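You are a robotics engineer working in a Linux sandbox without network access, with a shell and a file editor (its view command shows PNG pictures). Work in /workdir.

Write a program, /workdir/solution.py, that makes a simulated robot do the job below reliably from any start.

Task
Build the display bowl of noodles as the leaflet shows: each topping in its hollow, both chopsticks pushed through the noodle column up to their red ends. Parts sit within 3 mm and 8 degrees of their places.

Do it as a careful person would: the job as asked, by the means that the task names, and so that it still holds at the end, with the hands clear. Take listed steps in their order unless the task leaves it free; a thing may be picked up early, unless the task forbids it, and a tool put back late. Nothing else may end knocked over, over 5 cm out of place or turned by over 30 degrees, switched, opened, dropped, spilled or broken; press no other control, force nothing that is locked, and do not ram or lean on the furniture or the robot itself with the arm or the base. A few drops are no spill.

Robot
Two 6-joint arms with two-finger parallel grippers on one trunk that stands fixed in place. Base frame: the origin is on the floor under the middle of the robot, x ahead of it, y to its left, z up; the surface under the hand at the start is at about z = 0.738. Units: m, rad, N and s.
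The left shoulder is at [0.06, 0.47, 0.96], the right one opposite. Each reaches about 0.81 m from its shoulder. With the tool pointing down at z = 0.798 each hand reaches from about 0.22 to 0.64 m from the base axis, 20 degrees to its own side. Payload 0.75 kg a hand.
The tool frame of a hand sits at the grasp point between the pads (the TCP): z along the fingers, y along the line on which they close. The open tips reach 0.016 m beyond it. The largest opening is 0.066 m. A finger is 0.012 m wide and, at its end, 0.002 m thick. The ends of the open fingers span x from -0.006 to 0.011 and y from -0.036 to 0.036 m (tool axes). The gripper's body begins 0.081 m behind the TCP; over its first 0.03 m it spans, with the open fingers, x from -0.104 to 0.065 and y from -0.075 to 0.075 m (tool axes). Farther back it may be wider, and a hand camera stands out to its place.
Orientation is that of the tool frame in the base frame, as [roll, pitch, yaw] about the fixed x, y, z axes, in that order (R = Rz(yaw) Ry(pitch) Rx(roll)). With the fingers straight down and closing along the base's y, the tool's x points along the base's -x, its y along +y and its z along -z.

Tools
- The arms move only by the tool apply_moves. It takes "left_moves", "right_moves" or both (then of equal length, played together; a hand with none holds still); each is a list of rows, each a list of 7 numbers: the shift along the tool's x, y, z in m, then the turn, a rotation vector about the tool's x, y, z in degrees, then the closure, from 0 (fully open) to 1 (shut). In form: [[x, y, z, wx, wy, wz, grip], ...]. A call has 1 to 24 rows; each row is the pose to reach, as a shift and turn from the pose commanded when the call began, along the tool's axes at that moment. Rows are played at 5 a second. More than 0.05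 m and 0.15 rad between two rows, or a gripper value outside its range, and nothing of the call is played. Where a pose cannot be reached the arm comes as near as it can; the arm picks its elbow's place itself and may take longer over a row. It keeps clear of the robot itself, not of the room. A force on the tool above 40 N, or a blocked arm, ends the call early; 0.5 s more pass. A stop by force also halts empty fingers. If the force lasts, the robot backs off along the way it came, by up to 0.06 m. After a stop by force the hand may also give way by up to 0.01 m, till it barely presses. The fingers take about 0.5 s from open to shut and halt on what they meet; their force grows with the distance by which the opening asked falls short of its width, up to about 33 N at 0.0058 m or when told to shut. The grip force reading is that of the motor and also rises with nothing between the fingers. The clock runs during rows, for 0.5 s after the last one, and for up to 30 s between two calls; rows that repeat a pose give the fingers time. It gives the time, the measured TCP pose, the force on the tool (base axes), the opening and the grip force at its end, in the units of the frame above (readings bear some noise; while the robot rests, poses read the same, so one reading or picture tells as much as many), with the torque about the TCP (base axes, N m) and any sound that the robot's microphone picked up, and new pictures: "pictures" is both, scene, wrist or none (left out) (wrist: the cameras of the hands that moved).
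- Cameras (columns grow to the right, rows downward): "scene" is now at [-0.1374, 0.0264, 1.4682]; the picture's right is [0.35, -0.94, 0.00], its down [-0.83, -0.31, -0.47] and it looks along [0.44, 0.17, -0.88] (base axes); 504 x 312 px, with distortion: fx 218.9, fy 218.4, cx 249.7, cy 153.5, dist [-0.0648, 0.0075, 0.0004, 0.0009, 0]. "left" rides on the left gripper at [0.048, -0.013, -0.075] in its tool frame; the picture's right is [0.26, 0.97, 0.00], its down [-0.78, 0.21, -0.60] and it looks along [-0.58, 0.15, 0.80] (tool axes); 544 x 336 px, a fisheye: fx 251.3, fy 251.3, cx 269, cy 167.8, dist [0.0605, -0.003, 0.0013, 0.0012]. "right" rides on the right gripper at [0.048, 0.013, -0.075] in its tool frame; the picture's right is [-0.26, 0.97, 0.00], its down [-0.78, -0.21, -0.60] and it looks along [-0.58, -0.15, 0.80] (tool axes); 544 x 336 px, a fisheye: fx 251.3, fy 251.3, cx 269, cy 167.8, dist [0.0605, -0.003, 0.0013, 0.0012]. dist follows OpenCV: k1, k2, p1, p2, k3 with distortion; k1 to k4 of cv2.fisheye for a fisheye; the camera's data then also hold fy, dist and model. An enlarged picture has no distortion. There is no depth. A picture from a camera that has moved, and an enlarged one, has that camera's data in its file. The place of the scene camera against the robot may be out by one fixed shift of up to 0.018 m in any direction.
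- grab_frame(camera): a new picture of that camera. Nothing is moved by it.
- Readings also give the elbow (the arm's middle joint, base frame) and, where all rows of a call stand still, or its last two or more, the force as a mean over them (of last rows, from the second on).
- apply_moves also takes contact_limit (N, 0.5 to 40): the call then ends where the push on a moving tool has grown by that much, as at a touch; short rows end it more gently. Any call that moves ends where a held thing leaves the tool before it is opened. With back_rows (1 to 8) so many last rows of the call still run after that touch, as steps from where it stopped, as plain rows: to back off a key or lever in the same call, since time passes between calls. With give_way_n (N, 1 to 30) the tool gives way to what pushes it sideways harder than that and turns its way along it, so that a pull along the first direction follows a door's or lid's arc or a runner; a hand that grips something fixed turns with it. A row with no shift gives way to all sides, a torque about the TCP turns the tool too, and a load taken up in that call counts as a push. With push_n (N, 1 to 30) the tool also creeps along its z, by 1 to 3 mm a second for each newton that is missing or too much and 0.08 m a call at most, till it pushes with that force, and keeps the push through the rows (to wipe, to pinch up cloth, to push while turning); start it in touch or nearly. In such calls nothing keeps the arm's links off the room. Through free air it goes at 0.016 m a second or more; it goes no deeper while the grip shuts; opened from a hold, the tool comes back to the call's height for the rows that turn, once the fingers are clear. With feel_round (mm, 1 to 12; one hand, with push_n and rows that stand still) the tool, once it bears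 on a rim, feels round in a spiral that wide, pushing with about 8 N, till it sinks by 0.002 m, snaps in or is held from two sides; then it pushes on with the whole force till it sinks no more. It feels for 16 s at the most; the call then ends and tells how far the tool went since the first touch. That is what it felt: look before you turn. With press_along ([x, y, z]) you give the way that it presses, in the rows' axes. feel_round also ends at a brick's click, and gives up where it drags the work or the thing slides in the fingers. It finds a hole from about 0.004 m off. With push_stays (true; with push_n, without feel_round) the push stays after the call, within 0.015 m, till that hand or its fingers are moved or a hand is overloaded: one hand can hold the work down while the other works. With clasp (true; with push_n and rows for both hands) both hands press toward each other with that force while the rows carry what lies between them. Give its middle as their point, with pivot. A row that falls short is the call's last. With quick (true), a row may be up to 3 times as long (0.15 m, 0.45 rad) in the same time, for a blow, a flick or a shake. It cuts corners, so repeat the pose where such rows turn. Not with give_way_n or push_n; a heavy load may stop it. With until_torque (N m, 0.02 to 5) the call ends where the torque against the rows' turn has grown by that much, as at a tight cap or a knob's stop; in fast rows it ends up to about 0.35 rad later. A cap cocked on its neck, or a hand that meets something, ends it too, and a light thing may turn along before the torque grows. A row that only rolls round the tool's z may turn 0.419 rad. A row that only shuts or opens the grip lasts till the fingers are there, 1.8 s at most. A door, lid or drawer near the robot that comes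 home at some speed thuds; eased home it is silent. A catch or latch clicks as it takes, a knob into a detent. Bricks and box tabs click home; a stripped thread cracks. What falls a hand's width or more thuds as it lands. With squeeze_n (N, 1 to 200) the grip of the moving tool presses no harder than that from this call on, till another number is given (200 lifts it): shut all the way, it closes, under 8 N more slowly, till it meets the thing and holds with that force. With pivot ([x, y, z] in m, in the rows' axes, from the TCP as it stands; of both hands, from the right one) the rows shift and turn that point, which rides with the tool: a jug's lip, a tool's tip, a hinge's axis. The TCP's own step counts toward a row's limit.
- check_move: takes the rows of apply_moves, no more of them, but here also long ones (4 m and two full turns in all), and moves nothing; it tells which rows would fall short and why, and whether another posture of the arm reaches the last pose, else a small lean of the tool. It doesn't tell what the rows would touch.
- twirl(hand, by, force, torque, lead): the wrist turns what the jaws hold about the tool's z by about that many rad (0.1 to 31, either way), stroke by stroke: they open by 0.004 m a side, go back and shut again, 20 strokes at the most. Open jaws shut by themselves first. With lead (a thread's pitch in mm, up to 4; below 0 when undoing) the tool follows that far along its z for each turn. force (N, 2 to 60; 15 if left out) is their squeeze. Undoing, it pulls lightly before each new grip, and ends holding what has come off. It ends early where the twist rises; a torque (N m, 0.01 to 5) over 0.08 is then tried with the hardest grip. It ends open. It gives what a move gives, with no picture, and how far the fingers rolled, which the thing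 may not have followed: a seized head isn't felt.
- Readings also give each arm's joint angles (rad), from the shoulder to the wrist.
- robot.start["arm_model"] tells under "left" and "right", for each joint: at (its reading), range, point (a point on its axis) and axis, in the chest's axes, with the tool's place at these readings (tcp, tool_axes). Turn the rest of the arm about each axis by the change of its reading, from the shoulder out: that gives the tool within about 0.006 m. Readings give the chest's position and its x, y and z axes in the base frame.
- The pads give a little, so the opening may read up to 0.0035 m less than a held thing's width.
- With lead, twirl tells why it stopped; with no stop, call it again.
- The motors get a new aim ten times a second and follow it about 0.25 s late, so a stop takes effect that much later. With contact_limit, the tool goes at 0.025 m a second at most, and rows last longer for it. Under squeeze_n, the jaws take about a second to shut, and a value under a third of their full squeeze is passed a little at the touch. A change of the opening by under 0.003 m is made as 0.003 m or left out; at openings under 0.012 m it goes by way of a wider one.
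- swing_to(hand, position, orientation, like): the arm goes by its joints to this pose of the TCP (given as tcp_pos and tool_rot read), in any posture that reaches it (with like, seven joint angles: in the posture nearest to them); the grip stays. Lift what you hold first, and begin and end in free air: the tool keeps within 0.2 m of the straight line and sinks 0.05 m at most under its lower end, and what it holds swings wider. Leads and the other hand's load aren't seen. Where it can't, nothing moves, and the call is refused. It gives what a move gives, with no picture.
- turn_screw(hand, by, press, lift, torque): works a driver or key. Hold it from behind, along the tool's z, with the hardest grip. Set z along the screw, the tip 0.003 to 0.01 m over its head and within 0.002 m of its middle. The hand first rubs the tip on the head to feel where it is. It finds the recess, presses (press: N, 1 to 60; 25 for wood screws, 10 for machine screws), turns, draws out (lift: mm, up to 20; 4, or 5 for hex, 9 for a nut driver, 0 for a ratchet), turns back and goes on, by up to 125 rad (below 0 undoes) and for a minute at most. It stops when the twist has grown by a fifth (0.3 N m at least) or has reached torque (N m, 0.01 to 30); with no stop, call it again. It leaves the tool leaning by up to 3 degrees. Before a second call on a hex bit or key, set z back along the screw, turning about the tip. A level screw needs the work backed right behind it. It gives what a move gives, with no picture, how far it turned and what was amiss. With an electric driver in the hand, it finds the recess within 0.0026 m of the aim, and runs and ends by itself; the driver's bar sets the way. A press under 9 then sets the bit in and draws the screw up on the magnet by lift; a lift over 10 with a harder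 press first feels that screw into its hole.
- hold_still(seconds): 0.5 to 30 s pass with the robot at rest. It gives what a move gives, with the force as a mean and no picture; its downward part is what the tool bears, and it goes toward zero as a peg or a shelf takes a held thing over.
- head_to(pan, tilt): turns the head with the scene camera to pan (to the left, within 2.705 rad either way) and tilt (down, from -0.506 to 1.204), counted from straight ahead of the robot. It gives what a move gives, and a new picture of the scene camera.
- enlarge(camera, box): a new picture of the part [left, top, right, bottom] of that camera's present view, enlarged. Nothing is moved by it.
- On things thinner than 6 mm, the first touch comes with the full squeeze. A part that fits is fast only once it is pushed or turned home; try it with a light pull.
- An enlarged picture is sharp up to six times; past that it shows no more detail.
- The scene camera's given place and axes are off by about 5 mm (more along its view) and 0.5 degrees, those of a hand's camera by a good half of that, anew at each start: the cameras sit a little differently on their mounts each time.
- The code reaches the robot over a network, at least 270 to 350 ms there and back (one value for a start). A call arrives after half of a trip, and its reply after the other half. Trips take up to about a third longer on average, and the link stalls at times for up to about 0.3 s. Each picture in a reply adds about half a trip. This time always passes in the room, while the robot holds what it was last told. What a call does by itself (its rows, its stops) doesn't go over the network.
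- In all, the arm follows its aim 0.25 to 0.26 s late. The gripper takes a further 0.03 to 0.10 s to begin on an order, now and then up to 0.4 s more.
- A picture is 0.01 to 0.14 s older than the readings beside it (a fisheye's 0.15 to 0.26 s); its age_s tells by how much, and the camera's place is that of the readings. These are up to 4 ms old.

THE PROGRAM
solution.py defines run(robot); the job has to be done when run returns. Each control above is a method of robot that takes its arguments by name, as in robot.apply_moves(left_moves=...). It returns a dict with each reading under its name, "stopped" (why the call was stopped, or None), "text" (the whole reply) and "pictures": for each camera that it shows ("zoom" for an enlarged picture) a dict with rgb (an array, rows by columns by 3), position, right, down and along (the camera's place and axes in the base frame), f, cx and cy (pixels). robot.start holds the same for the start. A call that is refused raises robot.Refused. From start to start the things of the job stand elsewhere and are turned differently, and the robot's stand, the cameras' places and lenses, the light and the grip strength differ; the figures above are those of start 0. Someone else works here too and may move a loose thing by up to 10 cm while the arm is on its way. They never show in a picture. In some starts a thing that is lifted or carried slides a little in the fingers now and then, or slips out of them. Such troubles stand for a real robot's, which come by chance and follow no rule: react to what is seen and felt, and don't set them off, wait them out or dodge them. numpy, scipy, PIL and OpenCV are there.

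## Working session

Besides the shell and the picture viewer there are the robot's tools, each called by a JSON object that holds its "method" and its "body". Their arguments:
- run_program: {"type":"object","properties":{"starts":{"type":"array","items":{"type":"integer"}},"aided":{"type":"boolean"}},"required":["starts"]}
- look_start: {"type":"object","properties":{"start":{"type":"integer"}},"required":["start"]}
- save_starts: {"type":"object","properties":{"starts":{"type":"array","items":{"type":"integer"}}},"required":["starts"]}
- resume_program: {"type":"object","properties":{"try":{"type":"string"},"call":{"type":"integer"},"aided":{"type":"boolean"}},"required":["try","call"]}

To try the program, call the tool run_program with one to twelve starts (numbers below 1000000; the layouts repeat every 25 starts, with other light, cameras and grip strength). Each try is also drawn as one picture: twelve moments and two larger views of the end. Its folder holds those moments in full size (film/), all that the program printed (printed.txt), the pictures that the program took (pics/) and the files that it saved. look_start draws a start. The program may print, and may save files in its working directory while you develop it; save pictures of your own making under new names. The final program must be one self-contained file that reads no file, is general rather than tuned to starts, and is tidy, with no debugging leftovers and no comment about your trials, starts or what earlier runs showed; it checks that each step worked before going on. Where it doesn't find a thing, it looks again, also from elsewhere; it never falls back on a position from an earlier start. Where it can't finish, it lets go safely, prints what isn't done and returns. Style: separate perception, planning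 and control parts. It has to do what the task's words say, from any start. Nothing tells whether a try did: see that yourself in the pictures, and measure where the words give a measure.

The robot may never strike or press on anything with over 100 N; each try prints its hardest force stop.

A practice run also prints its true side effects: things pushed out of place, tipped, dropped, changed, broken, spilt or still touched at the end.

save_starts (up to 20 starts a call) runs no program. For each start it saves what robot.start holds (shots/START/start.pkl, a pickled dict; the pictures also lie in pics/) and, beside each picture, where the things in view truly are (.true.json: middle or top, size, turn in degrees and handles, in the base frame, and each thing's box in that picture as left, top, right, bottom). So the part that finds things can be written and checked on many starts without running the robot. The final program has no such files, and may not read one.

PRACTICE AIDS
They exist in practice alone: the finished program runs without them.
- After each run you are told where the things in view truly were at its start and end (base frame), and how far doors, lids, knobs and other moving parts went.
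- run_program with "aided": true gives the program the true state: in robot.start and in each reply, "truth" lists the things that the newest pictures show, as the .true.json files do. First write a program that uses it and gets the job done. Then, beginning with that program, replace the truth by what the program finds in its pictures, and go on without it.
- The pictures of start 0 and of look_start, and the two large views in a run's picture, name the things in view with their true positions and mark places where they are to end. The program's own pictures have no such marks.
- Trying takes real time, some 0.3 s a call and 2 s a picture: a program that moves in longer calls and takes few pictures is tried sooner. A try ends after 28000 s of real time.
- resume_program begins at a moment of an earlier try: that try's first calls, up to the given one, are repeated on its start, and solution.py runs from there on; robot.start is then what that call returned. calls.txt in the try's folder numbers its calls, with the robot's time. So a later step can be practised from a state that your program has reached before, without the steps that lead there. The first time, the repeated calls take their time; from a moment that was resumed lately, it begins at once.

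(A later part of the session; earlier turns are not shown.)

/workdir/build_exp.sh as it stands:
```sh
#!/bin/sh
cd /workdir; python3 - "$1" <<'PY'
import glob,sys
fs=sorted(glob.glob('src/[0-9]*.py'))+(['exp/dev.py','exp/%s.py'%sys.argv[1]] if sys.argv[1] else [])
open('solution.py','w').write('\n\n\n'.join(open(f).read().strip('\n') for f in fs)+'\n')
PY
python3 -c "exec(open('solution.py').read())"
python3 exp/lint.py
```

```bash
cd /workdir && cat src/30_view.py src/32_edges.py && sed -n '1,/^class Noodles/p' src/34_bowl.py
```

```text
# ======================================================================================
# Perception: pictures
# ======================================================================================

class View:
    """A picture with its lens, the camera's pose, and the solids that block its sight."""

    def __init__(self, picture, pose=None, blockers=()):
        self.rgb = picture['rgb']
        self.focal = np.array([picture['f'], picture.get('fy', picture['f'])])
        self.centre = np.array([picture['cx'], picture['cy']])
        self.lens = picture.get('model')
        self.dist = picture.get('dist')
        self.size = np.array(self.rgb.shape[1::-1])
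        self.pose = told_pose(picture) if pose is None else pose
        self.blockers = list(blockers)
        self._smooth, self._edges = {}, {}

    def pixels(self, points):
        """Where points given in the camera's frame show."""
        x, y, z = np.moveaxis(points, -1, 0)
        k = self.dist
        if self.lens == 'fisheye':
            off = np.hypot(x, y) + 1e-12
            angle = np.arctan2(off, z)
            gain = angle * np.polyval([k[3], k[2], k[1], k[0], 1], angle ** 2) / off
            return np.stack([x * gain, y * gain], -1) * self.focal + self.centre
        x, y = x / np.maximum(z, 1e-4), y / np.maximum(z, 1e-4)
        if self.lens == 'radial':
            square = np.minimum(x * x + y * y, 4.0)
            gain = np.polyval([k[4], k[1], k[0], 1], square)
            x, y = (x * gain + 2 * k[2] * x * y + k[3] * (square + 2 * x * x),
                    y * gain + 2 * k[3] * x * y + k[2] * (square + 2 * y * y))
        return np.stack([x, y], -1) * self.focal + self.centre

    def project(self, points):
        return self.pixels(moved(inverse(self.pose), points))

    def rays(self, pixels):
        """Unit rays through pixels, in the camera's frame."""
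        flat = (np.asarray(pixels, float) - self.centre) / self.focal
        if self.lens == 'fisheye':
            k = self.dist
            angle = off = length(flat) + 1e-12
            for _ in range(8):
                angle = off / np.polyval([k[3], k[2], k[1], k[0], 1], angle ** 2)
            return np.concatenate([flat * (np.sin(angle) / off)[..., None], np.cos(angle)[..., None]], -1)
        ray = np.concatenate([flat, np.ones(flat.shape[:-1] + (1,))], -1)
        for _ in range(8 if self.lens == 'radial' else 0):
            ray[..., :2] += (pixels - self.pixels(ray)) / self.focal
        return unit(ray)

    def on_level(self, pixels, z):
        """Where the rays through pixels meet a level plane."""
        ray = self.rays(pixels) @ self.pose[:3, :3].T
        return self.eye + ray * ((z - self.eye[2]) / np.minimum(ray[..., 2], -1e-3))[..., None]

    @property
    def eye(self):
        return self.pose[:3, 3]

    def pixel_size(self, point):
        return length(point - self.eye) / self.focal[0]

    def framed(self, pixels, border=2):
        return ((pixels > border) & (pixels < self.size - 1 - border)).all(-1)

    def blocked(self, points, margin=1.0 * MM):
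        """Whether points are hidden by the solids that ride with the camera."""
        local = moved(inverse(self.pose), points)
        hidden = np.zeros(local.shape[:-1], bool)
        for hull in self.blockers:
            hidden |= hull.hides(np.zeros(3), local, margin)
        return hidden

    def smooth(self, sigma):
        if sigma not in self._smooth:
            image = self.rgb.astype(np.float32)
            self._smooth[sigma] = cv2.GaussianBlur(image, (0, 0), sigma) if sigma else image
        return self._smooth[sigma]

    def edge_field(self, sigma):
        """For each pixel, the doubled angle across an edge as a vector that is long where it is clear."""
        if sigma not in self._edges:
            light = np.log(np.maximum(self.smooth(round(0.7 * sigma, 1)), 0) + 20)
            x, y = (cv2.Sobel(light, -1, *way) * sigma / 4 for way in ((1, 0), (0, 1)))
            terms = [each @ np.ones(3, np.float32) for each in (x * x - y * y, 2 * x * y, x * x + y * y)]
            terms = cv2.GaussianBlur(np.dstack(terms), (0, 0), 0.6 * sigma)
            self._edges[sigma] = terms[..., :2] / (terms[..., 2:] + 0.06 ** 2)
        return self._edges[sigma]

    def colours(self, pixels, sigma=0, rough=False):
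        """The colours at a two-dimensional array of pixels."""
        pixels = pixels.astype(np.float32)
        return cv2.remap(self.smooth(sigma), pixels[..., 0], pixels[..., 1],
                         cv2.INTER_LINEAR if rough else cv2.INTER_CUBIC, borderMode=cv2.BORDER_REPLICATE)


def told_pose(picture):
    """The camera's pose as the robot tells it."""
    return rigid(pose_of(picture['position'], np.c_[picture['right'], picture['down'], picture['along']]))


def mosaic(whole, tiles):
    """Joins enlarged parts of a view into one view, in the colours of the whole."""
    views = [View(tile, whole.pose) for tile in tiles]
    focal = np.mean([view.focal[0] for view in views])
    corners = np.vstack([(np.array([[0, 0], view.size - 1]) - view.centre) / view.focal for view in views]) * focal
    centre, size = -corners.min(0), np.ptp(corners, axis=0).astype(int)
    total, weight = np.zeros((size[1], size[0], 3), np.float32), np.zeros((size[1], size[0]), np.float32)
    for view in views:
        sparse = np.stack(np.meshgrid(*(np.arange(12, n - 12, 8) for n in view.size)), -1)
        wanted = whole.colours(whole.pixels(view.rays(sparse)), 1.0).reshape(-1, 3)
        shown = view.colours(sparse, round(1.2 * view.focal[0] / whole.focal[0], 1)).reshape(-1, 3)
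        gain = np.median((wanted + 1) / (shown + 1), 0)
        runs = [((np.arange(size[k]) - centre[k]) / focal * view.focal[k] + view.centre[k]).astype(np.float32) for k in (0, 1)]
        across, down = (np.clip(np.minimum(run, int(last) - run), 0, 12) for run, last in zip(runs, view.size - 1))
        share = np.minimum(across, down[:, None]) ** 2
        total += view.colours(np.dstack(np.meshgrid(*runs))) * gain.astype(np.float32) * share[..., None]
        weight += share
    rgb = total / np.maximum(weight, 1e-3)[..., None]
    return View({'rgb': rgb, 'f': focal, 'cx': centre[0], 'cy': centre[1]}, whole.pose)


# ======================================================================================
# Perception: fitting a known shape to the edges in pictures
# ======================================================================================

@dataclass
class Fit:
    """A pose, how well the picture bears it out, and its covariance."""
    pose: np.ndarray
    support: float
    spread: np.ndarray = None

    def unless(self, rival):
        """This fit, unless a rival is clearly better."""
        return rival if rival.support > self.support + 0.05 else self


def shown_points(view, shape, pose, count=220, hidden=None):
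    """Points on the lines of a shape that a view shows, with the lines' directions."""
    eye = moved(inverse(pose), view.eye)
    lines = shape.lines(eye)
    sizes = length(lines[:, 1] - lines[:, 0])
    ends = np.cumsum(sizes)
    for crowd in (3, 30):
        run = (np.arange(count * crowd) + 0.5) * ends[-1] / (count * crowd)
        line = np.searchsorted(ends, run)
        along = unit(lines[line, 1] - lines[line, 0])
        points = lines[line, 1] - along * (ends[line] - run)[:, None]
        placed = moved(pose, points)
        keep = view.framed(view.project(placed), 4) & ~view.blocked(placed)
        for solid in shape.solids:
            keep &= ~solid.hides(eye, points, -0.3 * MM)
        if hidden is not None:
            keep &= ~hidden(view, placed)
        if keep.sum() >= count:
            break
    chosen = np.flatnonzero(keep)[::max(1, keep.sum() // count)]
    return points[chosen], along[chosen]


def across_lines(view, pose, points, along):
    """The pixels of points on lines, and the directions across those lines."""
    pixels = view.project(moved(pose, points))
    way = unit(view.project(moved(pose, points + 0.1 * MM * along)) - pixels)
    return pixels, np.c_[-way[:, 1], way[:, 0]]


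def edge_peaks(view, pixels, across, reach):
    """The offsets and the strengths, from 0 to 1, of the edges across each pixel."""
    stride = max(1.0, reach / 12)
    steps = np.arange(-np.ceil(reach / stride) - 2, np.ceil(reach / stride) + 3) * stride
    sideways = np.c_[across[:, 1], -across[:, 0]]
    line = pixels[:, None] + across[:, None] * steps[:, None]
    sigma = round(0.8 * stride, 1)
    colours = np.mean([view.colours(line + sideways[:, None] * s * stride, sigma) for s in (-3, -1.5, 0, 1.5, 3)], 0)
    slope = length(colours[:, 2:] - colours[:, :-2])
    before, middle, after = slope[:, :-2], slope[:, 1:-1], slope[:, 2:]
    peak = (middle > before) & (middle >= after)
    offsets = steps[2:-2] + stride * peak * 0.5 * (after - before) / np.maximum(2 * middle - before - after, 1e-6)
    faint = 4.0 + 2.5 * np.percentile(slope, 30)
    rival = 0.35 * middle.max(1, keepdims=True)
    return offsets, peak * middle ** 2 / (middle ** 2 + faint ** 2 + rival ** 2)


def fit_edges(views, shape, pose, leeway, reach=1.5 * MM, hidden=None, pivot=np.eye(4)):
    """Moves a shape onto the edges near it.

    The leeway is how far it may move, along and about the axes of a pivot in its own frame.
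    """
    def stepped(step):
        return pivot @ step_pose(step) @ inverse(pivot)

    prior, nudges = pose, [stepped(step) for step in np.eye(6) * 1e-5]
    stiffness = np.diag(1 / np.square(leeway))
    for stage in (1.0, 0.5, 0.25, 0.0):
        sights = []
        for view in views:
            points, along = shown_points(view, shape, pose, hidden=hidden)
            if len(points) < 12:
                continue
            size = view.pixel_size(moved(pose, points.mean(0)))
            width = max(stage * reach / size, 4.0)
            pixels, across = across_lines(view, pose, points, along)
            sights.append((view, points, pixels, across, width, *edge_peaks(view, pixels, across, width)))
        if not sights:
            return Fit(pose, 0.0, np.diag(np.square(leeway)))
        for narrow in (0.6, 0.45, 0.35, 0.3, 0.25):
            normal, pull = stiffness.copy(), -stiffness @ step_between(prior @ pivot, pose @ pivot)
            for view, points, pixels, across, width, offsets, strengths in sights:
                now, *nudged = (((view.project(moved(p, points)) - pixels) * across).sum(1)
                                for p in [pose] + [pose @ nudge for nudge in nudges])
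                slopes = (np.array(nudged) - now).T / 1e-5
                miss = offsets - now[:, None]
                likely = strengths * np.exp(-0.5 * (miss / (narrow * width)) ** 2)
                share = likely / (likely.sum(1, keepdims=True) + 0.25)
                trust = 0.1 / (narrow * width) ** 2
                normal += trust * (slopes.T * share.sum(1)) @ slopes
                pull += trust * slopes.T @ (share * miss).sum(1)
            pose = pose @ stepped(np.linalg.solve(normal, pull))
    support = np.mean([agreement(view, shape, pose, hidden) for view, *_ in sights])
    return Fit(rigid(pose), support, np.linalg.inv(normal))


def edge_scores(view, shape, pose, shifts, blur, hidden=None):
    """How well, up to 1, a shape's lines run along the edges of a view at each of many shifts.

    Lines that run in a rare direction count for more.
    """
    points, along = shown_points(view, shape, pose, 110 if shape.radius < 50 * MM else 220, hidden)
    if len(points) < 12:
        return np.zeros(len(shifts))
    _, (x, y) = np.moveaxis(across_lines(view, pose, points, along), -1, 1)
    sigma = 1.4 ** max(0, round(np.log(blur / view.pixel_size(pose[:3, 3])) / np.log(1.4)))
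    pixels = view.project(moved(pose, points) + shifts[:, None]).astype(np.float32)
    edges = cv2.remap(view.edge_field(sigma), pixels, None, cv2.INTER_LINEAR)
    weight = ((np.outer(x, x) + np.outer(y, y)) ** 16).sum(1) ** -0.6
    return (edges[..., 0] @ (weight * (x * x - y * y)) + edges[..., 1] @ (weight * 2 * x * y)) / weight.sum()


def agreement(view, shape, pose, hidden=None):
    return float(edge_scores(view, shape, pose, np.zeros((1, 3)), 0.25 * MM, hidden)[0])


def shift_grid(reach, step, axes):
    """Shifts within a reach along some axes."""
    run = np.arange(-round(reach / step), round(reach / step) + 1) * step
    grid = np.array(list(itertools.product(run, repeat=len(axes))))
    return grid[length(grid) <= reach * 1.01] @ np.asarray(axes)


def across_sight(view, point):
    """Two axes across the line of sight to a point."""
    first = unit(np.cross(point - view.eye, view.pose[:3, 1]))
    return np.array([first, unit(np.cross(point - view.eye, first))])


def search_edges(views, shape, poses, shifts, blur, leeway, hidden=None, keep=3, pivot=np.eye(4)):
    """Tries poses at many shifts, fits the most promising ones and gives the best fit."""
    scores = np.array([sum(edge_scores(view, shape, pose, shifts, blur, hidden) for view in views) for pose in poses])
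    fits = []
    for index in np.argsort(-scores.max(1))[:keep]:
        start = shifted(poses[index], shifts[scores[index].argmax()])
        fits.append(fit_edges(views, shape, start, leeway, 3 * blur, hidden, pivot))
    return max(fits, key=lambda fit: fit.support)
# ======================================================================================
# Perception: the bowl
# ======================================================================================

def flat_grid(half, step):
    """Points of a square grid in the plane z = 0; rows run along y and columns along x."""
    run = np.arange(-round(half / step), round(half / step) + 1) * step
    return np.stack([*np.meshgrid(run, run), np.zeros((len(run), len(run)))], -1)


def flat_picture(view, pose, half, step):
    """A view laid flat on the plane z = 0 of a pose, and where it shows that plane."""
    pixels = view.project(moved(pose, flat_grid(half, step)))
    blur = 0.45 * step / view.pixel_size(pose[:3, 3])
    return view.colours(pixels, round(blur, 1) if blur > 0.6 else 0), view.framed(pixels)


def hollows_picture(half, step):
    """Where the bowl has hollows, on the grid of flat_picture."""
    picture = np.zeros(flat_grid(half, step).shape[:2], np.uint8)
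    for each in HOLLOWS:
        corners = (each.outline * MM / step + round(half / step)) * 16
        cv2.fillConvexPoly(picture, np.round(corners).astype(np.int32), 255, cv2.LINE_AA, 4)
    return picture / np.float32(255)


def match_turned(picture, pattern, step, yaws):
    """The best score, and the pose in a flat picture, of a pattern tried at many yaws."""
    middle = (len(pattern) - 1) / 2
    found = []
    for yaw in yaws:
        turned = cv2.warpAffine(pattern, cv2.getRotationMatrix2D((middle, middle), -yaw / DEG, 1), pattern.shape)
        _, score, _, corner = cv2.minMaxLoc(cv2.matchTemplate(picture, turned, cv2.TM_CCORR_NORMED))
        found.append((score, flat_pose(*(np.array(corner) + middle - (len(picture) - 1) / 2) * step, 0, yaw)))
    return max(found, key=lambda pair: pair[0])


def fine_detail(image, valid, low, high):
    """An image without its grain and its shading, with even contrast; zero where not valid."""
    weight = valid.astype(np.float32)

    def mean(values, sigma):
        return cv2.GaussianBlur(values * weight, (0, 0), sigma) / (cv2.GaussianBlur(weight, (0, 0), sigma) + 1e-4)

    detail = mean(image, low) - mean(image, high)
    return weight * detail / np.sqrt(mean(detail ** 2, 2 * high) + 9.0)


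def spot_empty_bowl(view, height):
    """The rough pose of the bowl, by the dark hollows in its surface."""
    step, middle = 3 * MM, flat_pose(0.47, 0, height, 0)
    picture, valid = flat_picture(view, middle, 0.5, step)
    inside = length(flat_grid(BOWL_RADIUS, step)) < BOWL_RADIUS - 3 * MM
    pattern = fine_detail(-100 * hollows_picture(BOWL_RADIUS, step), inside, 1.0, 8)
    detail = fine_detail(picture[..., 0], valid, 1.0, 8) + np.float32(0.05)
    score, pose = match_turned(detail, pattern, step, np.arange(0, 360, 4) * DEG)
    return Fit(middle @ pose, score)


def fit_empty_bowl(views, rough):
    """The exact pose of the bowl, by the edges of its hollows."""
    leeway = np.r_[np.full(3, 20 * MM), 1 * DEG, 1 * DEG, 5 * DEG]
    fit = fit_edges(views, BOWL, rough, leeway, 7 * MM)
    return fit_edges(views, BOWL, fit.pose, leeway, 2 * MM)


class Noodles:
```

```bash
cd /workdir && cat src/36_table.py src/37_fallen.py; cat exp/lint.py
```

```text
# ======================================================================================
# Perception: the table and what lies on it
# ======================================================================================

def disc(radius):
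    return cv2.getStructuringElement(cv2.MORPH_ELLIPSE, (2 * radius + 1, 2 * radius + 1))


def regions(mask, least):
    """The connected parts of a mask that have at least so many pixels."""
    _, labels, stats, _ = cv2.connectedComponentsWithStats(mask.astype(np.uint8), connectivity=4)
    return [labels == label for label in np.flatnonzero(stats[1:, cv2.CC_STAT_AREA] >= least) + 1]


def tone_of(colours):
    """Colours as red against green, green against blue, and lightness, all on a log scale."""
    red, green, blue = np.moveaxis(np.log(colours + 10), -1, 0)
    return np.stack([red - green, green - blue, (red + green) / 2], -1)


def relative_tone(shares):
    """The tone of colours that are given as shares of the table's colour."""
    return tone_of(150 * shares) - tone_of(np.full(3, 150, np.float32))


class TableMap:
    """A view laid flat on the table, a millimetre to the pixel, and where it shows bare table."""
    CORNER = np.array([0.16, -0.72])
    SIZE = (700, 1440)

    def __init__(self, view, height, surely_table, solids=(), from_near=False):
        self.view, self.height, self.from_near = view, height, from_near
        pixels = self.mapped(view.project)
        self.picture = view.colours(pixels, 0.6, True)
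        self.valid = view.framed(pixels) & (self.picture.max(-1) > 2) & (self.mapped(lambda at: view.blocked(at, 4 * MM)) == 0)
        light = np.log(cv2.GaussianBlur(self.picture, (0, 0), 1.0) + 20)
        slope = np.sqrt(sum((cv2.Sobel(light, -1, *way) ** 2).sum(-1) for way in ((1, 0), (0, 1)))) / 8
        tint = light - light.mean(-1, keepdims=True)
        sample = self.valid & self.within(surely_table) & ~self.shadow(solids, 5)
        if sample.sum() < 3000:
            raise Trouble('the table is not in view')
        self.sharp = slope > 0.012 + 3 * np.median(slope[sample])
        plain = self.valid & ~self.sharp
        plain &= light[..., 1] > np.median(light[sample & plain, 1]) - 0.45
        plain &= length(tint - np.median(tint[sample & plain], 0)) < 0.07
        plain = cv2.morphologyEx(plain.astype(np.uint8), cv2.MORPH_OPEN, disc(3))
        self.bare = np.any([np.zeros_like(sample)] + [each for each in regions(plain, 2000)
                                                      if (each & sample).sum() > 1000], 0)
        weight = self.bare[::4, ::4, None].astype(np.float32)
        total = cv2.GaussianBlur(np.dstack([self.picture[::4, ::4] * weight, weight]), (0, 0), 14)
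        total += 1e-4 * total.mean((0, 1)) + 1e-12
        self.ground = cv2.resize(total[..., :3] / total[..., 3:], self.SIZE)
        self.tone = tone_of(np.median(self.picture[self.bare], 0)) * [1, 1, 0]

    def place(self, cells):
        flat = self.CORNER + np.asarray(cells) * MM
        return np.concatenate([flat, np.full(flat.shape[:-1] + (1,), self.height)], -1)

    def spots(self, mask, stride):
        """The points of a mask's cells, taken at a stride."""
        return self.place(np.argwhere(mask[::stride, ::stride])[:, ::-1] * stride)

    def mapped(self, measure):
        """What a smooth measure of points comes to at each cell."""
        coarse = self.place(np.dstack(np.meshgrid(*(np.arange(1.5, size, 4) for size in self.SIZE))))
        return cv2.resize(measure(coarse).astype(np.float32), self.SIZE)

    def within(self, outline, margin=0.0):
        return self.mapped(lambda points: inside_by(outline, points)) > -margin

    def cells(self, points):
        """The cells at which the view shows points that lie above the table."""
        eye = self.view.eye
        flat = eye[:2] + (points[..., :2] - eye[:2]) * ((self.height - eye[2]) / np.minimum(points[..., 2:] - eye[2], -MM))
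        return np.clip(np.round((flat - self.CORNER) / MM), -4000, 4000).astype(np.int32)

    def shadow(self, solids, margin=0):
        """Where the view shows solids."""
        mask = np.zeros(self.valid.shape, np.uint8)
        for solid, pose in solids:
            outline = cv2.convexHull(self.cells(moved(pose, solid.corners)))
            cv2.fillConvexPoly(mask, outline, 1)
            if margin:
                cv2.polylines(mask, [outline], True, 1, 2 * margin)
        return mask > 0

    def shows_gone(self, thing):
        """Whether bare table shows where a thing is thought to be."""
        shadow = self.shadow(thing.solids)
        return self.bare[shadow].sum() > 0.3 * shadow.sum()

    def outline(self, mask):
        """The convex outline of a mask, on the table."""
        corners = cv2.approxPolyDP(cv2.convexHull(cv2.findNonZero(mask.astype(np.uint8))), 2.0, True)
        return self.place(corners[:, 0])[:, :2]


TONES = {
    FISH: (0.09, 0.0, 0.1), BAMBOO: (0.28, 0.58, 0.08), EGG: (0.1, 0.28, 0.1), PORK: (0.15, 0.15, -0.06),
    CORN: (0.27, 1.4, 0.04), ONION: (-0.33, 0.65, -0.28), MUSHROOM: (0.17, 0.14, -0.52), BUTTER: (0.06, 0.3, 0.26),
    SEAWEED: (0.0, 0.26, -1.1), COLUMN: (0.16, 0.72, 0.05), CHOPSTICK: (1.1, 0.35, -0.5),
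    RACK: (0.17, 0.27, 0.07), REST: (0.23, 0.32, 0.05)}
FLAT_AXES = np.eye(3)[:2]
ON_TABLE = np.array([10 * MM, 10 * MM, 1 * MM, 0.3 * DEG, 0.3 * DEG, 20 * DEG])


def tone_likeness(kind, tones):
    wanted = np.float32(TONES[kind])
    off = (tones - wanted) / (np.float32([0.1, 0.11, 0.22]) + np.float32([0.2, 0.35, 0.1]) * length(wanted))
    return np.exp(-0.5 * (off ** 2).sum(-1))


def standing_poses(kind, height, step):
    """The poses in which a kind may stand, at the table's origin, with its rim moved by a step."""
    count = max(2, round(2 * np.pi / kind.looks * kind.radius / step))
    return [flat_pose(0, 0, height + kind.rest, k * 2 * np.pi / kind.looks / count) for k in range(count)]


class Finder:
    """Finds things on the table: by their colour and outline first, and then by their edges."""

    def __init__(self, chart, scene):
        self.chart, self.scene = chart, scene
        board = [thing for thing in scene.loose if thing.kind is LEAFLET]
        self.shown = chart.valid & ~chart.shadow(scene.solids(scene.loose), 1)
        self.behind = chart.shadow([each for thing in board for each in thing.solids], 3)
        self.behind |= ~chart.within(scene.top, 40 * MM * chart.from_near)
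        self.colours = np.maximum(chart.picture / chart.ground, 0)
        tone = relative_tone(self.colours)
        shade = (length(tone[..., :2]) < 0.06) & (tone[..., 2] > -0.7) & (tone[..., 2] < 0.03)
        self.filled = cv2.morphologyEx((~chart.bare & ~shade).astype(np.uint8), cv2.MORPH_CLOSE, disc(2)) > 0
        self.filled &= self.shown
        for thing in scene.loose:
            if thing not in board:
                self.account_for(thing)

    def account_for(self, thing):
        """Masks a known thing, but not the places in a holder where a missing part may be."""
        shadow = self.chart.shadow(thing.solids, 1)
        held, slots = HOLDERS.get(thing.kind, (None, []))
        if held and self.scene.missing(held) > 0:
            shadow &= ~self.chart.shadow([each for slot in slots for each in Thing(held, thing.pose @ slot).solids], 3)
        self.shown &= ~shadow
        self.filled &= self.shown

    def cells(self, points, shifts):
        cells = self.chart.cells(points + shifts[:, None])
        return np.clip(cells, 0, np.array(self.chart.SIZE) - 1) @ [1, self.chart.SIZE[0]]

    def look_at(self, kind, pose, shifts):
        """The mean tone of a kind at many shifts, and the shares of it that are filled and shown."""
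        cells = self.cells(moved(pose, kind.shape.filling), shifts)
        shown = self.shown.ravel()[cells]
        count = np.maximum(shown.sum(1), 1)
        mean = np.einsum('sn,snk->sk', shown.astype(np.float32), self.colours.reshape(-1, 3)[cells]) / count[:, None]
        return relative_tone(mean) + self.scene.tone, self.filled.ravel()[cells].sum(1) / count, shown.mean(1)

    def likeness(self, kind, pose, shifts):
        """How well a kind's colour and outline suit the picture at many shifts."""
        tone, filled, shown = self.look_at(kind, pose, shifts)
        around = moved(pose, kind.shape.middle + at_height(ring(kind.shape.radius + 7 * MM), 0))
        crowded = self.filled.ravel()[self.cells(around, shifts)].mean(1) * (kind in TOPPINGS)
        return tone_likeness(kind, tone) * filled ** 3 * np.clip(2.5 * shown - 0.9, 0, 1) * (1 - 0.9 * crowded)

    def candidates(self, kind, count):
        """The best fits, with their scores, near the spots that look most like a kind."""
        stride = int(np.clip(np.ptp(kind.outline, axis=0).min() / 6, 3, 8))
        chosen = self.filled & ~self.behind
        spots = self.chart.spots(chosen, stride)
        if not len(spots):
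            return []
        eye = self.chart.view.eye
        poses = standing_poses(kind, self.scene.table, 9 * MM + kind.radius / 20)
        middles = [moved(pose, kind.shape.filling.mean(0) * [1, 1, 0.6]) for pose in poses]
        shifts = [eye + (spots - eye) * (eye[2] - at[2]) / (eye[2] - self.scene.table) - at for at in middles]
        scores = np.array([self.likeness(kind, *each) for each in zip(poses, shifts)])
        found = []
        while len(found) < count and scores.max() > 0.1:
            best, spot = np.unravel_index(scores.argmax(), scores.shape)
            near = length(spots - spots[spot]) < np.clip(1.2 * kind.radius, 20 * MM, 40 * MM)
            likely = np.flatnonzero(scores[:, near].max(1) > 0.45 * scores[best, spot])
            starts = [shifted(poses[k], np.average(shifts[k][near], 0, scores[k, near] ** 8)) for k in likely]
            found.append(self.refined(kind, starts))
            covered = self.chart.shadow(found[-1][1].solids, 6)[::stride, ::stride][chosen[::stride, ::stride]]
            scores[:, near | covered] = 0
        return found

    def hinted(self, kind):
        """Fits where a holder has to stand for what it holds, or the other way round."""
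        poses = []
        for (holder, (held, slots)), thing in itertools.product(HOLDERS.items(), self.scene.loose):
            if (kind, thing.kind) in ((holder, held), (held, holder)):
                poses += [thing.pose @ (slot if kind is held else inverse(slot)) for slot in slots]
        return [self.refined(kind, [pose]) for pose in poses]

    def refined(self, kind, starts):
        view, shape = self.chart.view, kind.shape
        hidden = self.scene.screen(Thing(kind, starts[0]), 30 * MM)
        if kind not in TOPPINGS:
            turns = [flat_pose(0, 0, 0, k * (3.3 * MM / kind.radius + 0.017)) for k in (-1, 0, 1)]
            starts = [start @ pose_of(shape.middle) @ each @ pose_of(-shape.middle) for start in starts for each in turns]
        shifts = shift_grid(6 * MM + 0.25 * min(shape.radius, 50 * MM), 1.5 * MM, FLAT_AXES)
        fit = search_edges([view], shape, starts, shifts, 1.2 * MM, ON_TABLE, hidden, 2 if kind in TOPPINGS else 3)
        own = [(solid, fit.pose) for solid in shape.solids]
        around = self.chart.shadow(own, 7) & ~self.chart.shadow(own, 3) & self.shown
        clear = 1 - self.filled[around].sum() / (around.sum() + 1) * (kind in TOPPINGS)
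        score = fit.support * self.likeness(kind, fit.pose, np.zeros((1, 3)))[0] ** 0.2 * (0.6 + 0.4 * clear)
        thing = Thing(kind, fit.pose)
        return score * all(length(each.middle - thing.middle) > 10 * MM for each in self.scene.cleared if each.kind is kind), thing

    def find(self):
        """Adds the missing things to the scene: the tall and the large first, and the surest first."""
        holders, standing = (RACK, REST), (COLUMN, SEAWEED, CHOPSTICK)
        for kinds, least in ((standing, 0.5), (holders, 0.45), (TOPPINGS, 0.55), (KINDS, 0.45), (KINDS + holders, 0.36)):
            found = [each for kind in kinds if self.scene.missing(kind) > 0
                     for each in self.candidates(kind, self.scene.missing(kind) + 4)]
            found += [(1.3 * score, thing) for kind in kinds if self.scene.missing(kind) > 0
                      for score, thing in self.hinted(kind)]
            for score, thing in sorted(found, key=lambda pair: -pair[0]):
                shadow = self.chart.shadow(thing.solids)
                if score > least and self.scene.missing(thing.kind) > 0 and self.filled[shadow].mean() > 0.3:
                    self.scene.loose.append(thing)
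                    self.account_for(thing)


def update_scene(scene, chart):
    """Strikes the things that a chart shows to be gone, adds those that it shows, and notes what stays unseen."""
    kept = [thing for thing in scene.loose if thing.kind is LEAFLET or not chart.shows_gone(thing)]
    scene.lost.update({thing.kind: thing.middle for thing in scene.loose if thing not in kept})
    scene.loose = kept[:]
    Finder(chart, scene).find()
    scene.doubtful += [thing for thing in scene.loose[len(kept):] if scene.mishaps and thing.kind in KINDS]
    columns, rows = np.clip(chart.cells(scene.unseen), 0, np.array(chart.SIZE) - 1).T
    unseen = cv2.dilate(chart.bare.astype(np.uint8), disc(3))[rows, columns] == 0
    unseen &= np.min([thing.distance(scene.unseen) for thing in scene.loose], 0) > 12 * MM
    scene.unseen = scene.unseen[unseen & (length(scene.unseen[:, :2] - scene.bowl[:2, 3]) > BOWL_RADIUS - 15 * MM)]


# ======================================================================================
# Perception: parts that have fallen, and may lie in any way
# ======================================================================================

def resting_poses(kind, step):
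    """The poses in which a kind may lie on one of its faces at the origin, with its ends moved by a step."""
    sides = [heading(angle) * np.pi / 2 for angle in np.arange(0, 2 * np.pi / kind.turns - 0.01, np.pi / 2)]
    tilts = [np.zeros(3)] + sides * (kind is not CHOPSTICK) + [heading(0) * np.pi] * (kind in TOPPINGS)
    poses = []
    for face in (lying(kind, tilt) for tilt in tilts):
        period = 2 * np.pi / (1, kind.looks, kind.turns)[round(face[2, 2])]
        count = max(1, round(period * length(moved(face, kind.shape.corners)[:, :2]).max() / step))
        poses += [flat_pose(0, 0, 0, k * period / count) @ face for k in range(count)]
    return poses


class Spotter(Finder):
    """Spots where a missing part may lie: where something shows that nothing known accounts for."""

    def __init__(self, chart, scene, noodles):
        super().__init__(chart, scene)
        eye = chart.view.eye
        surface = chart.mapped(lambda points: eye + (points - eye) * (eye[2] - scene.bowl[2, 3]) / (eye[2] - scene.table))
        in_bowl = length(surface - scene.bowl[:3, 3].astype(np.float32)) < NOODLE_RADIUS
        self.floor = np.where(in_bowl, scene.bowl[2, 3] + 4 * MM, scene.table)
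        bowl = [(solid, scene.bowl) for solid in BOWL_SOLIDS]
        in_bowl &= chart.valid & ~chart.shadow(bowl[1:], 2) & (not chart.from_near)
        margin = 6 if chart.from_near else 2
        self.known = chart.shadow(scene.solids(bowl=False), margin) & ~chart.shadow(bowl, 2) & chart.valid
        self.known |= chart.shadow([each for thing in scene.in_bowl() + scene.strays() for each in thing.solids], 2) & in_bowl
        self.open = (self.shown & ~chart.shadow(bowl, margin) | in_bowl) & ~self.known
        self.strange = (self.filled | in_bowl & noodles.covered(chart.view, scene.bowl, surface)) & self.open
        if chart.from_near:
            self.behind = cv2.dilate(self.behind.astype(np.uint8), np.ones((71, 71))) > 0
        edges = chart.sharp & ~self.behind & (cv2.erode(self.open.astype(np.uint8), disc(3)) > 0)
        self.from_edges = cv2.distanceTransform((~edges).astype(np.uint8), cv2.DIST_L2, 3) * MM
        self.tones = relative_tone(cv2.GaussianBlur(self.colours, (0, 0), 2.0)) + scene.tone.astype(np.float32)

    def signs_of(self, kind):
        """For each cell, how much it speaks for a kind lying there, from -1 to 1."""
        alike = tone_likeness(kind, self.tones)
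        strange = self.strange & (self.from_edges < np.median(np.ptp(kind.shape.corners, axis=0)) / 2)
        on_known = self.known * 0.7 * alike * (alike > tone_likeness(RACK, self.tones) + 0.2)
        twins = self.chart.shadow([each for thing in self.scene.loose + self.scene.in_bowl() + self.scene.cleared
                                   if thing.kind is kind for each in thing.solids], 3)
        return (strange * (0.7 + 0.3 * alike) + on_known) * ~(twins | self.behind) - (self.open & ~strange)

    def suspect(self, kind):
        """How likely the likeliest place of a kind is, and the thing as it would lie there."""
        signs, eye = self.signs_of(kind), self.chart.view.eye
        chosen = cv2.blur(signs, (5, 5)) > 0.25
        spots, floors = self.chart.spots(chosen, 3), self.floor[::3, ::3][chosen[::3, ::3]]
        found = [(0.0, None)]
        for pose in resting_poses(kind, 6 * MM) if len(spots) else []:
            filling = moved(pose, kind.shape.filling)
            middle = filling.mean(0)
            around = at_height(grown(outline_around(moved(pose, kind.shape.corners)), 9 * MM), middle[2])
            shifts = eye + (spots - eye) * ((eye[2] - floors - middle[2]) / (eye[2] - self.scene.table))[:, None] - middle
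            inner, outer = (signs.ravel()[self.cells(points, shifts)] for points in (filling, around))
            scores = inner.mean(1) - 0.7 * np.maximum(outer, 0).mean(1) - 0.5 * self.scene.remoteness(kind, shifts + middle)
            found.append((scores.max(), Thing(kind, shifted(pose, shifts[scores.argmax()]))))
        return max(found, key=lambda pair: pair[0])


def likeliest_suspect(charts, scene, noodles, kinds):
    """How likely the likeliest sign of some missing kinds in some charts is, and the part as it would lie there."""
    spotters = (Spotter(chart, scene, noodles) for chart in charts)
    return max((spotter.suspect(kind) for spotter in spotters for kind in kinds), key=lambda pair: pair[0])


def evidence(view, shape, fit, hidden):
    """How much of a view speaks for a fit: its support beyond chance times the length of its lines."""
    points, _ = shown_points(view, shape, fit.pose, hidden=hidden)
    if len(points) < 12:
        return 0.0
    gaps = length(np.diff(view.project(moved(fit.pose, points)), axis=0)) * view.pixel_size(fit.pose[:3, 3])
    return (fit.support - 0.35) * np.median(gaps) * len(gaps)


def fit_loosely(view, shape, poses, swivel, hidden):
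    """The best fit near some poses, in a view whose camera may be a little off."""
    shifts = shift_grid(4.2 * MM, 0.7 * MM, across_sight(view, moved(poses[0], shape.middle)))
    leeway = np.r_[np.full(3, 3 * MM), np.full(3, swivel)]
    return search_edges([view], shape, poses, shifts, 0.6 * MM, leeway, hidden, pivot=pose_of(shape.middle))


def guess_fallen(view, suspect, twins, hidden):
    """Two poses, one flat on a face and one leaning, in which a view may show a suspected part."""
    def likeliest(poses, reach, blur, count):
        shifts = shift_grid(reach, 1.3 * blur, across_sight(view, suspect.middle))
        scores = np.array([edge_scores(view, shape, pose, shifts, blur) for pose in poses])
        for twin in twins:
            scores *= [length(moved(pose, shape.middle) + shifts - twin.middle) > 10 * MM for pose in poses]
        return [shifted(poses[k], shifts[scores[k].argmax()]) for k in np.argsort(-scores.max(1))[:count]]

    def varied(poses, by, count):
        return poses + [shifted(turned_in_place(kind, pose, step[:3] * np.minimum(by / levers, 0.35)), sight * step[3] * 5 * MM)
                        for pose in poses for step in dice.normal(size=(count, 4))]

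    def best(poses, swivel):
        fits = [fit_loosely(view, shape, [pose], swivel, hidden) for pose in poses]
        return max(fits, key=lambda fit: evidence(view, shape, fit, hidden)).pose

    kind, shape, dice = suspect.kind, suspect.kind.shape, np.random.default_rng(0)
    levers = length(np.cross((shape.corners - shape.middle)[:, None], np.eye(3))).max(0)
    sight = unit(suspect.middle - view.eye)
    flat = [shifted(pose, np.r_[suspect.middle[:2], suspect.corners[:, 2].min()]) for pose in resting_poses(kind, 2.5 * MM)]
    level = best(likeliest(flat, 32 * MM, 1.1 * MM, 10), 1 * DEG)
    askew = likeliest(varied(flat[::2], 20 * MM, 2400 // len(flat)), 32 * MM, 1.6 * MM, 24)
    askew += likeliest(varied([level], 6 * MM, 150)[1:], 5 * MM, 1.0 * MM, 6)
    askew = [likeliest(varied([pose], 3 * MM, 20), 4 * MM, 1.0 * MM, 1)[0] for pose in askew]
    return level, best(likeliest(askew, 2 * MM, 0.8 * MM, 10), 8 * DEG)


def ways_up(kind):
    """For each way up in which a part takes up nearly the same space, the turns in place that lead there."""
    size = np.ptp(kind.shape.corners, axis=0)
    tilts = [turn(tilt) for tilt in [np.zeros(3), heading(0) * np.pi, *at_height(ring(np.pi / 2, 4), 0)]]
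    yaws = np.arange(0, 2 * np.pi / kind.looks - 0.01, np.pi / 16 if kind.grips == ALL_FLATS else 2 * np.pi / max(kind.turns, 2))
    return [turn_vector(tilt @ about(2, yaws)) for tilt in tilts if np.abs(np.abs(tilt) @ size - size).max() < 2.5 * MM]


def find_fallen(views, suspect, scene):
    """The fit of a part that lies in any way near where it is suspected, from views of several sides."""
    kind, hidden, found = suspect.kind, scene.screen(suspect, 40 * MM), []
    twins = [thing for thing in scene.loose + scene.in_bowl() if thing.kind is kind and thing is not suspect]
    for guesses in [guess_fallen(view, suspect, twins, hidden) for view in views]:
        for (guess, odds), turns in itertools.product(zip(guesses, (1.0, 0.85)), ways_up(kind)):
            poses = [turned_in_place(kind, guess, each) for each in turns]
            fits = [fit_loosely(view, kind.shape, poses, 1 * DEG, hidden) for view in views]
            weights = [evidence(view, kind.shape, fit, hidden) for view, fit in zip(views, fits)]
            support = np.mean([fit.support for fit, weight in zip(fits, weights) if weight] or [0])
            pose = fits[np.argmax(weights)].pose
            buried = min(hidden(view, moved(pose, kind.shape.filling)).mean() for view in views) > 0.6
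            found.append((odds * sum(weights) * (not buried), Fit(pose, support * (not buried))))
    return max(found, key=lambda pair: pair[0])[1]
import ast,builtins,symtable,re,sys
src=open('/workdir/solution.py').read(); g={}; exec(src,g)
def walk(t):
    for s in t.get_symbols():
        if t.get_name()!='top' and s.is_global() and s.is_referenced() and s.get_name() not in g and not hasattr(builtins,s.get_name()): print('undefined',t.get_name(),s.get_name())
        if len(sys.argv)>1 and t.get_type()=='function' and s.is_local() and not s.is_referenced() and s.get_name() not in ('_','self','.0') and not any(s.get_name() in c.get_identifiers() for c in t.get_children()): print('unused local',t.get_name(),s.get_name())
    for c in t.get_children(): walk(c)
walk(symtable.symtable(src,'s','exec'))
if len(sys.argv)>1:
    for n in set(re.findall(r'(?:def|class) (\w+)',src))|set(re.findall(r'^ *([A-Z_]+) =',src,re.M))|set(re.findall(r'self\.(\w+) =',src)):
        if len(re.findall(r'\b'+n+r'\b',src))<2 and n not in ('run',): print('unused',n)
    print('long lines',[i+1 for i,l in enumerate(src.split('\n')) if len(l)>125])
```

```bash
cd /workdir && ./build_exp.sh "" && python3 exp/lint.py x && grep -n "spread\|\.reply\|\.rays(\|Halt" solution.py | cut -c1-140; awk 'length>125{print NR": "$0}' solution.py
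```

```text
unused local loft outline
unused local __init__ flat
unused local __init__ normal
unused local cut_square quarter
unused local spiral z
unused local spiral middle
unused local bowl_solids foot
unused local bowl_solids k
unused local finger sign
unused local finger opening
unused local fingers opening
unused local forget side
unused local open_seats kinds
unused local solids without
unused local edge_peaks view
unused local edge_peaks sideways
unused local edge_peaks line
unused local edge_peaks sigma
unused local __init__ bowl
unused local __init__ step
unused local regions labels
unused local standing_poses height
unused local candidates eye
unused local refined turns
unused local likeliest shifts
unused local likeliest twin
unused local varied by
unused local varied count
unused local best swivel
unused local ways_up size
unused local ways_up yaws
unused local find_fallen twins
unused local find_fallen guess
unused local find_fallen poses
unused local fingertips opening
unused local find_seated home
unused local look back
unused local find_lying step
unused local viewpoints eyes
unused local viewpoints point
unused local second_viewpoint way
unused local viewpoints_around relief
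unused local banks_of grip
unused local faces_of on_its_side
unused local genexpr more
unused local transfers openings
unused local transfers best
unused local transfers seat
unused local transfers poses
unused local ways_to seat
unused local stops face
unused local is_free gone
unused local in_bowls_way way
unused local entry_poses slope
unused local probing_poses seat
unused local probing_poses aside
unused local follow marks
unused local examine around
unused local thread upright
unused on_level
long lines [372, 974, 1325, 1499, 1558, 1625, 1647, 1829, 1900, 1994, 2006, 2113, 2118, 2127, 2156, 2224, 2273, 2305, 2384, 2415, 2431, 2667, 2902, 2903]
27:class Halt(Trouble):
257:        """Some points that are spread through the solids."""
913:        ray = self.rays(pixels) @ self.pose[:3, :3].T
971:        wanted = whole.colours(whole.pixels(view.rays(sparse)), 1.0).reshape(-1, 3)
992:    spread: np.ndarray = None
1249:        prior, agreed, spread = bowl, 0, None
1271:            spread = np.linalg.inv(result.jac.T @ result.jac + 1e-9 * np.eye(6))
1272:        return Fit(bowl, agreed, spread) if agreed > 0.3 * sought else Fit(prior, 0)
2487:        self.reply = reply
2504:            raise Halt(str(refusal)) from refusal
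2541:                raise Halt(cut)
372: BUTTER = topping('butter cube', 1, rectangle(16, 16), (16, 1.5, 1.5), [], 4, 4, SQUARE_FLATS, grip_at=(0.0, 9.5 * MM), rolls=2)
974:         runs = [((np.arange(size[k]) - centre[k]) / focal * view.focal[k] + view.centre[k]).astype(np.float32) for k in (0, 1)]
1325:         self.valid = view.framed(pixels) & (self.picture.max(-1) > 2) & (self.mapped(lambda at: view.blocked(at, 4 * MM)) == 0)
1499:         return score * all(length(each.middle - thing.middle) > 10 * MM for each in self.scene.cleared if each.kind is kind), thing
1558:         self.known |= chart.shadow([each for thing in scene.in_bowl() + scene.strays() for each in thing.solids], 2) & in_bowl
1625:         return poses + [shifted(turned_in_place(kind, pose, step[:3] * np.minimum(by / levers, 0.35)), sight * step[3] * 5 * MM)
1647:     yaws = np.arange(0, 2 * np.pi / kind.looks - 0.01, np.pi / 16 if kind.grips == ALL_FLATS else 2 * np.pi / max(kind.turns, 2))
1829:                 near = search_edges([whole], RIM, [near], shift_grid(reach, 4 * MM, FLAT_AXES), 3 * MM, self.BOWL_LEEWAY).pose
1900:         fit = search_edges([view], shape, starts, shift_grid(reach, 1 * MM, across), 0.8 * MM, leeway, hidden, pivot=thing.level)
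1994:     for aside, lean, roll, far in itertools.product((-0.9, 0, 0.9), (-0.45, -0.2, 0.05, 0.3, 0.55), np.arange(-2.7, 2.8, 0.45),
2006:         costs += 2 * np.any([solid.hides(moved(inverse(pose), point), moved(inverse(pose), eyes)) for solid, pose in relief.solids], 0)
2113:     """The rolls that leave a part the same or in which a thin one yields to slanting fingers, and each hold's cost at them."""
2118:     return np.array(banks), np.array([np.where(thin | (angle == 0), abs(angle) / 2, np.inf) for angle in angles * kind.rolls])
2127:     return [lying(kind, tilt) for tilt in [np.zeros(3)] * (kind is not SEAWEED) + tilts + [heading(0) * np.pi] * int(up < -0.5)]
2156:     rooms += [length(spots - middle) - BOWL_RADIUS - 30 * MM for middle in np.linspace(scene.bowl[:2, 3], bowl_goal(scene), 5)]
2224:         poses = shifted(np.asarray(poses), UP * np.clip(8 * MM - np.ptp(np.maximum(lies.corners[:, 2], floor)) / 2, 0, 4.5 * MM))
2273:         for spot, face in itertools.product(free_spots(scene, side, thing, 2 if thing.uprightness > 0.9 else 4), faces_of(thing)):
2305:         return scene.missing(seat.kind) <= 0, len(scene.open_seats([seat.kind])) - len(ways), max([0] + [way.cost for way in ways])
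2384:     own = Relief([each for thing in scene.in_bowl() for each in thing.solids], scene.table, scene.bowl[:3, 3], 0.3, 2 * MM, 4 * MM)
2415:     return [pose_of(np.r_[low * ahead, height] * MM, turn(np.r_[-slope[1], slope[0], 0] * share)) for ahead, height, share in stages]
2431:     return [shifted(seat.at(depth * MM), np.array([0, aside, up]) * MM) for depth, up in ((-3.5, high), (4.5, high), (5, low))]
2667:         arm.follow(travel_path(arm.model, arm.joints, goal, table_relief(self.scene, margin), np.vstack(points), margin + 10 * MM))
2902:         points = [bounds(COLUMN.shape, scene.host_of(seat), 8 * MM), bounds(CHOPSTICK.shape, scene.host_of(seat) @ seat.home, 12 * MM)]
2903:         view = self.head.look(np.vstack(points), [(solid, arm.tool) for solid in fingers(arm.opening) + hand_body(self.side)])
```

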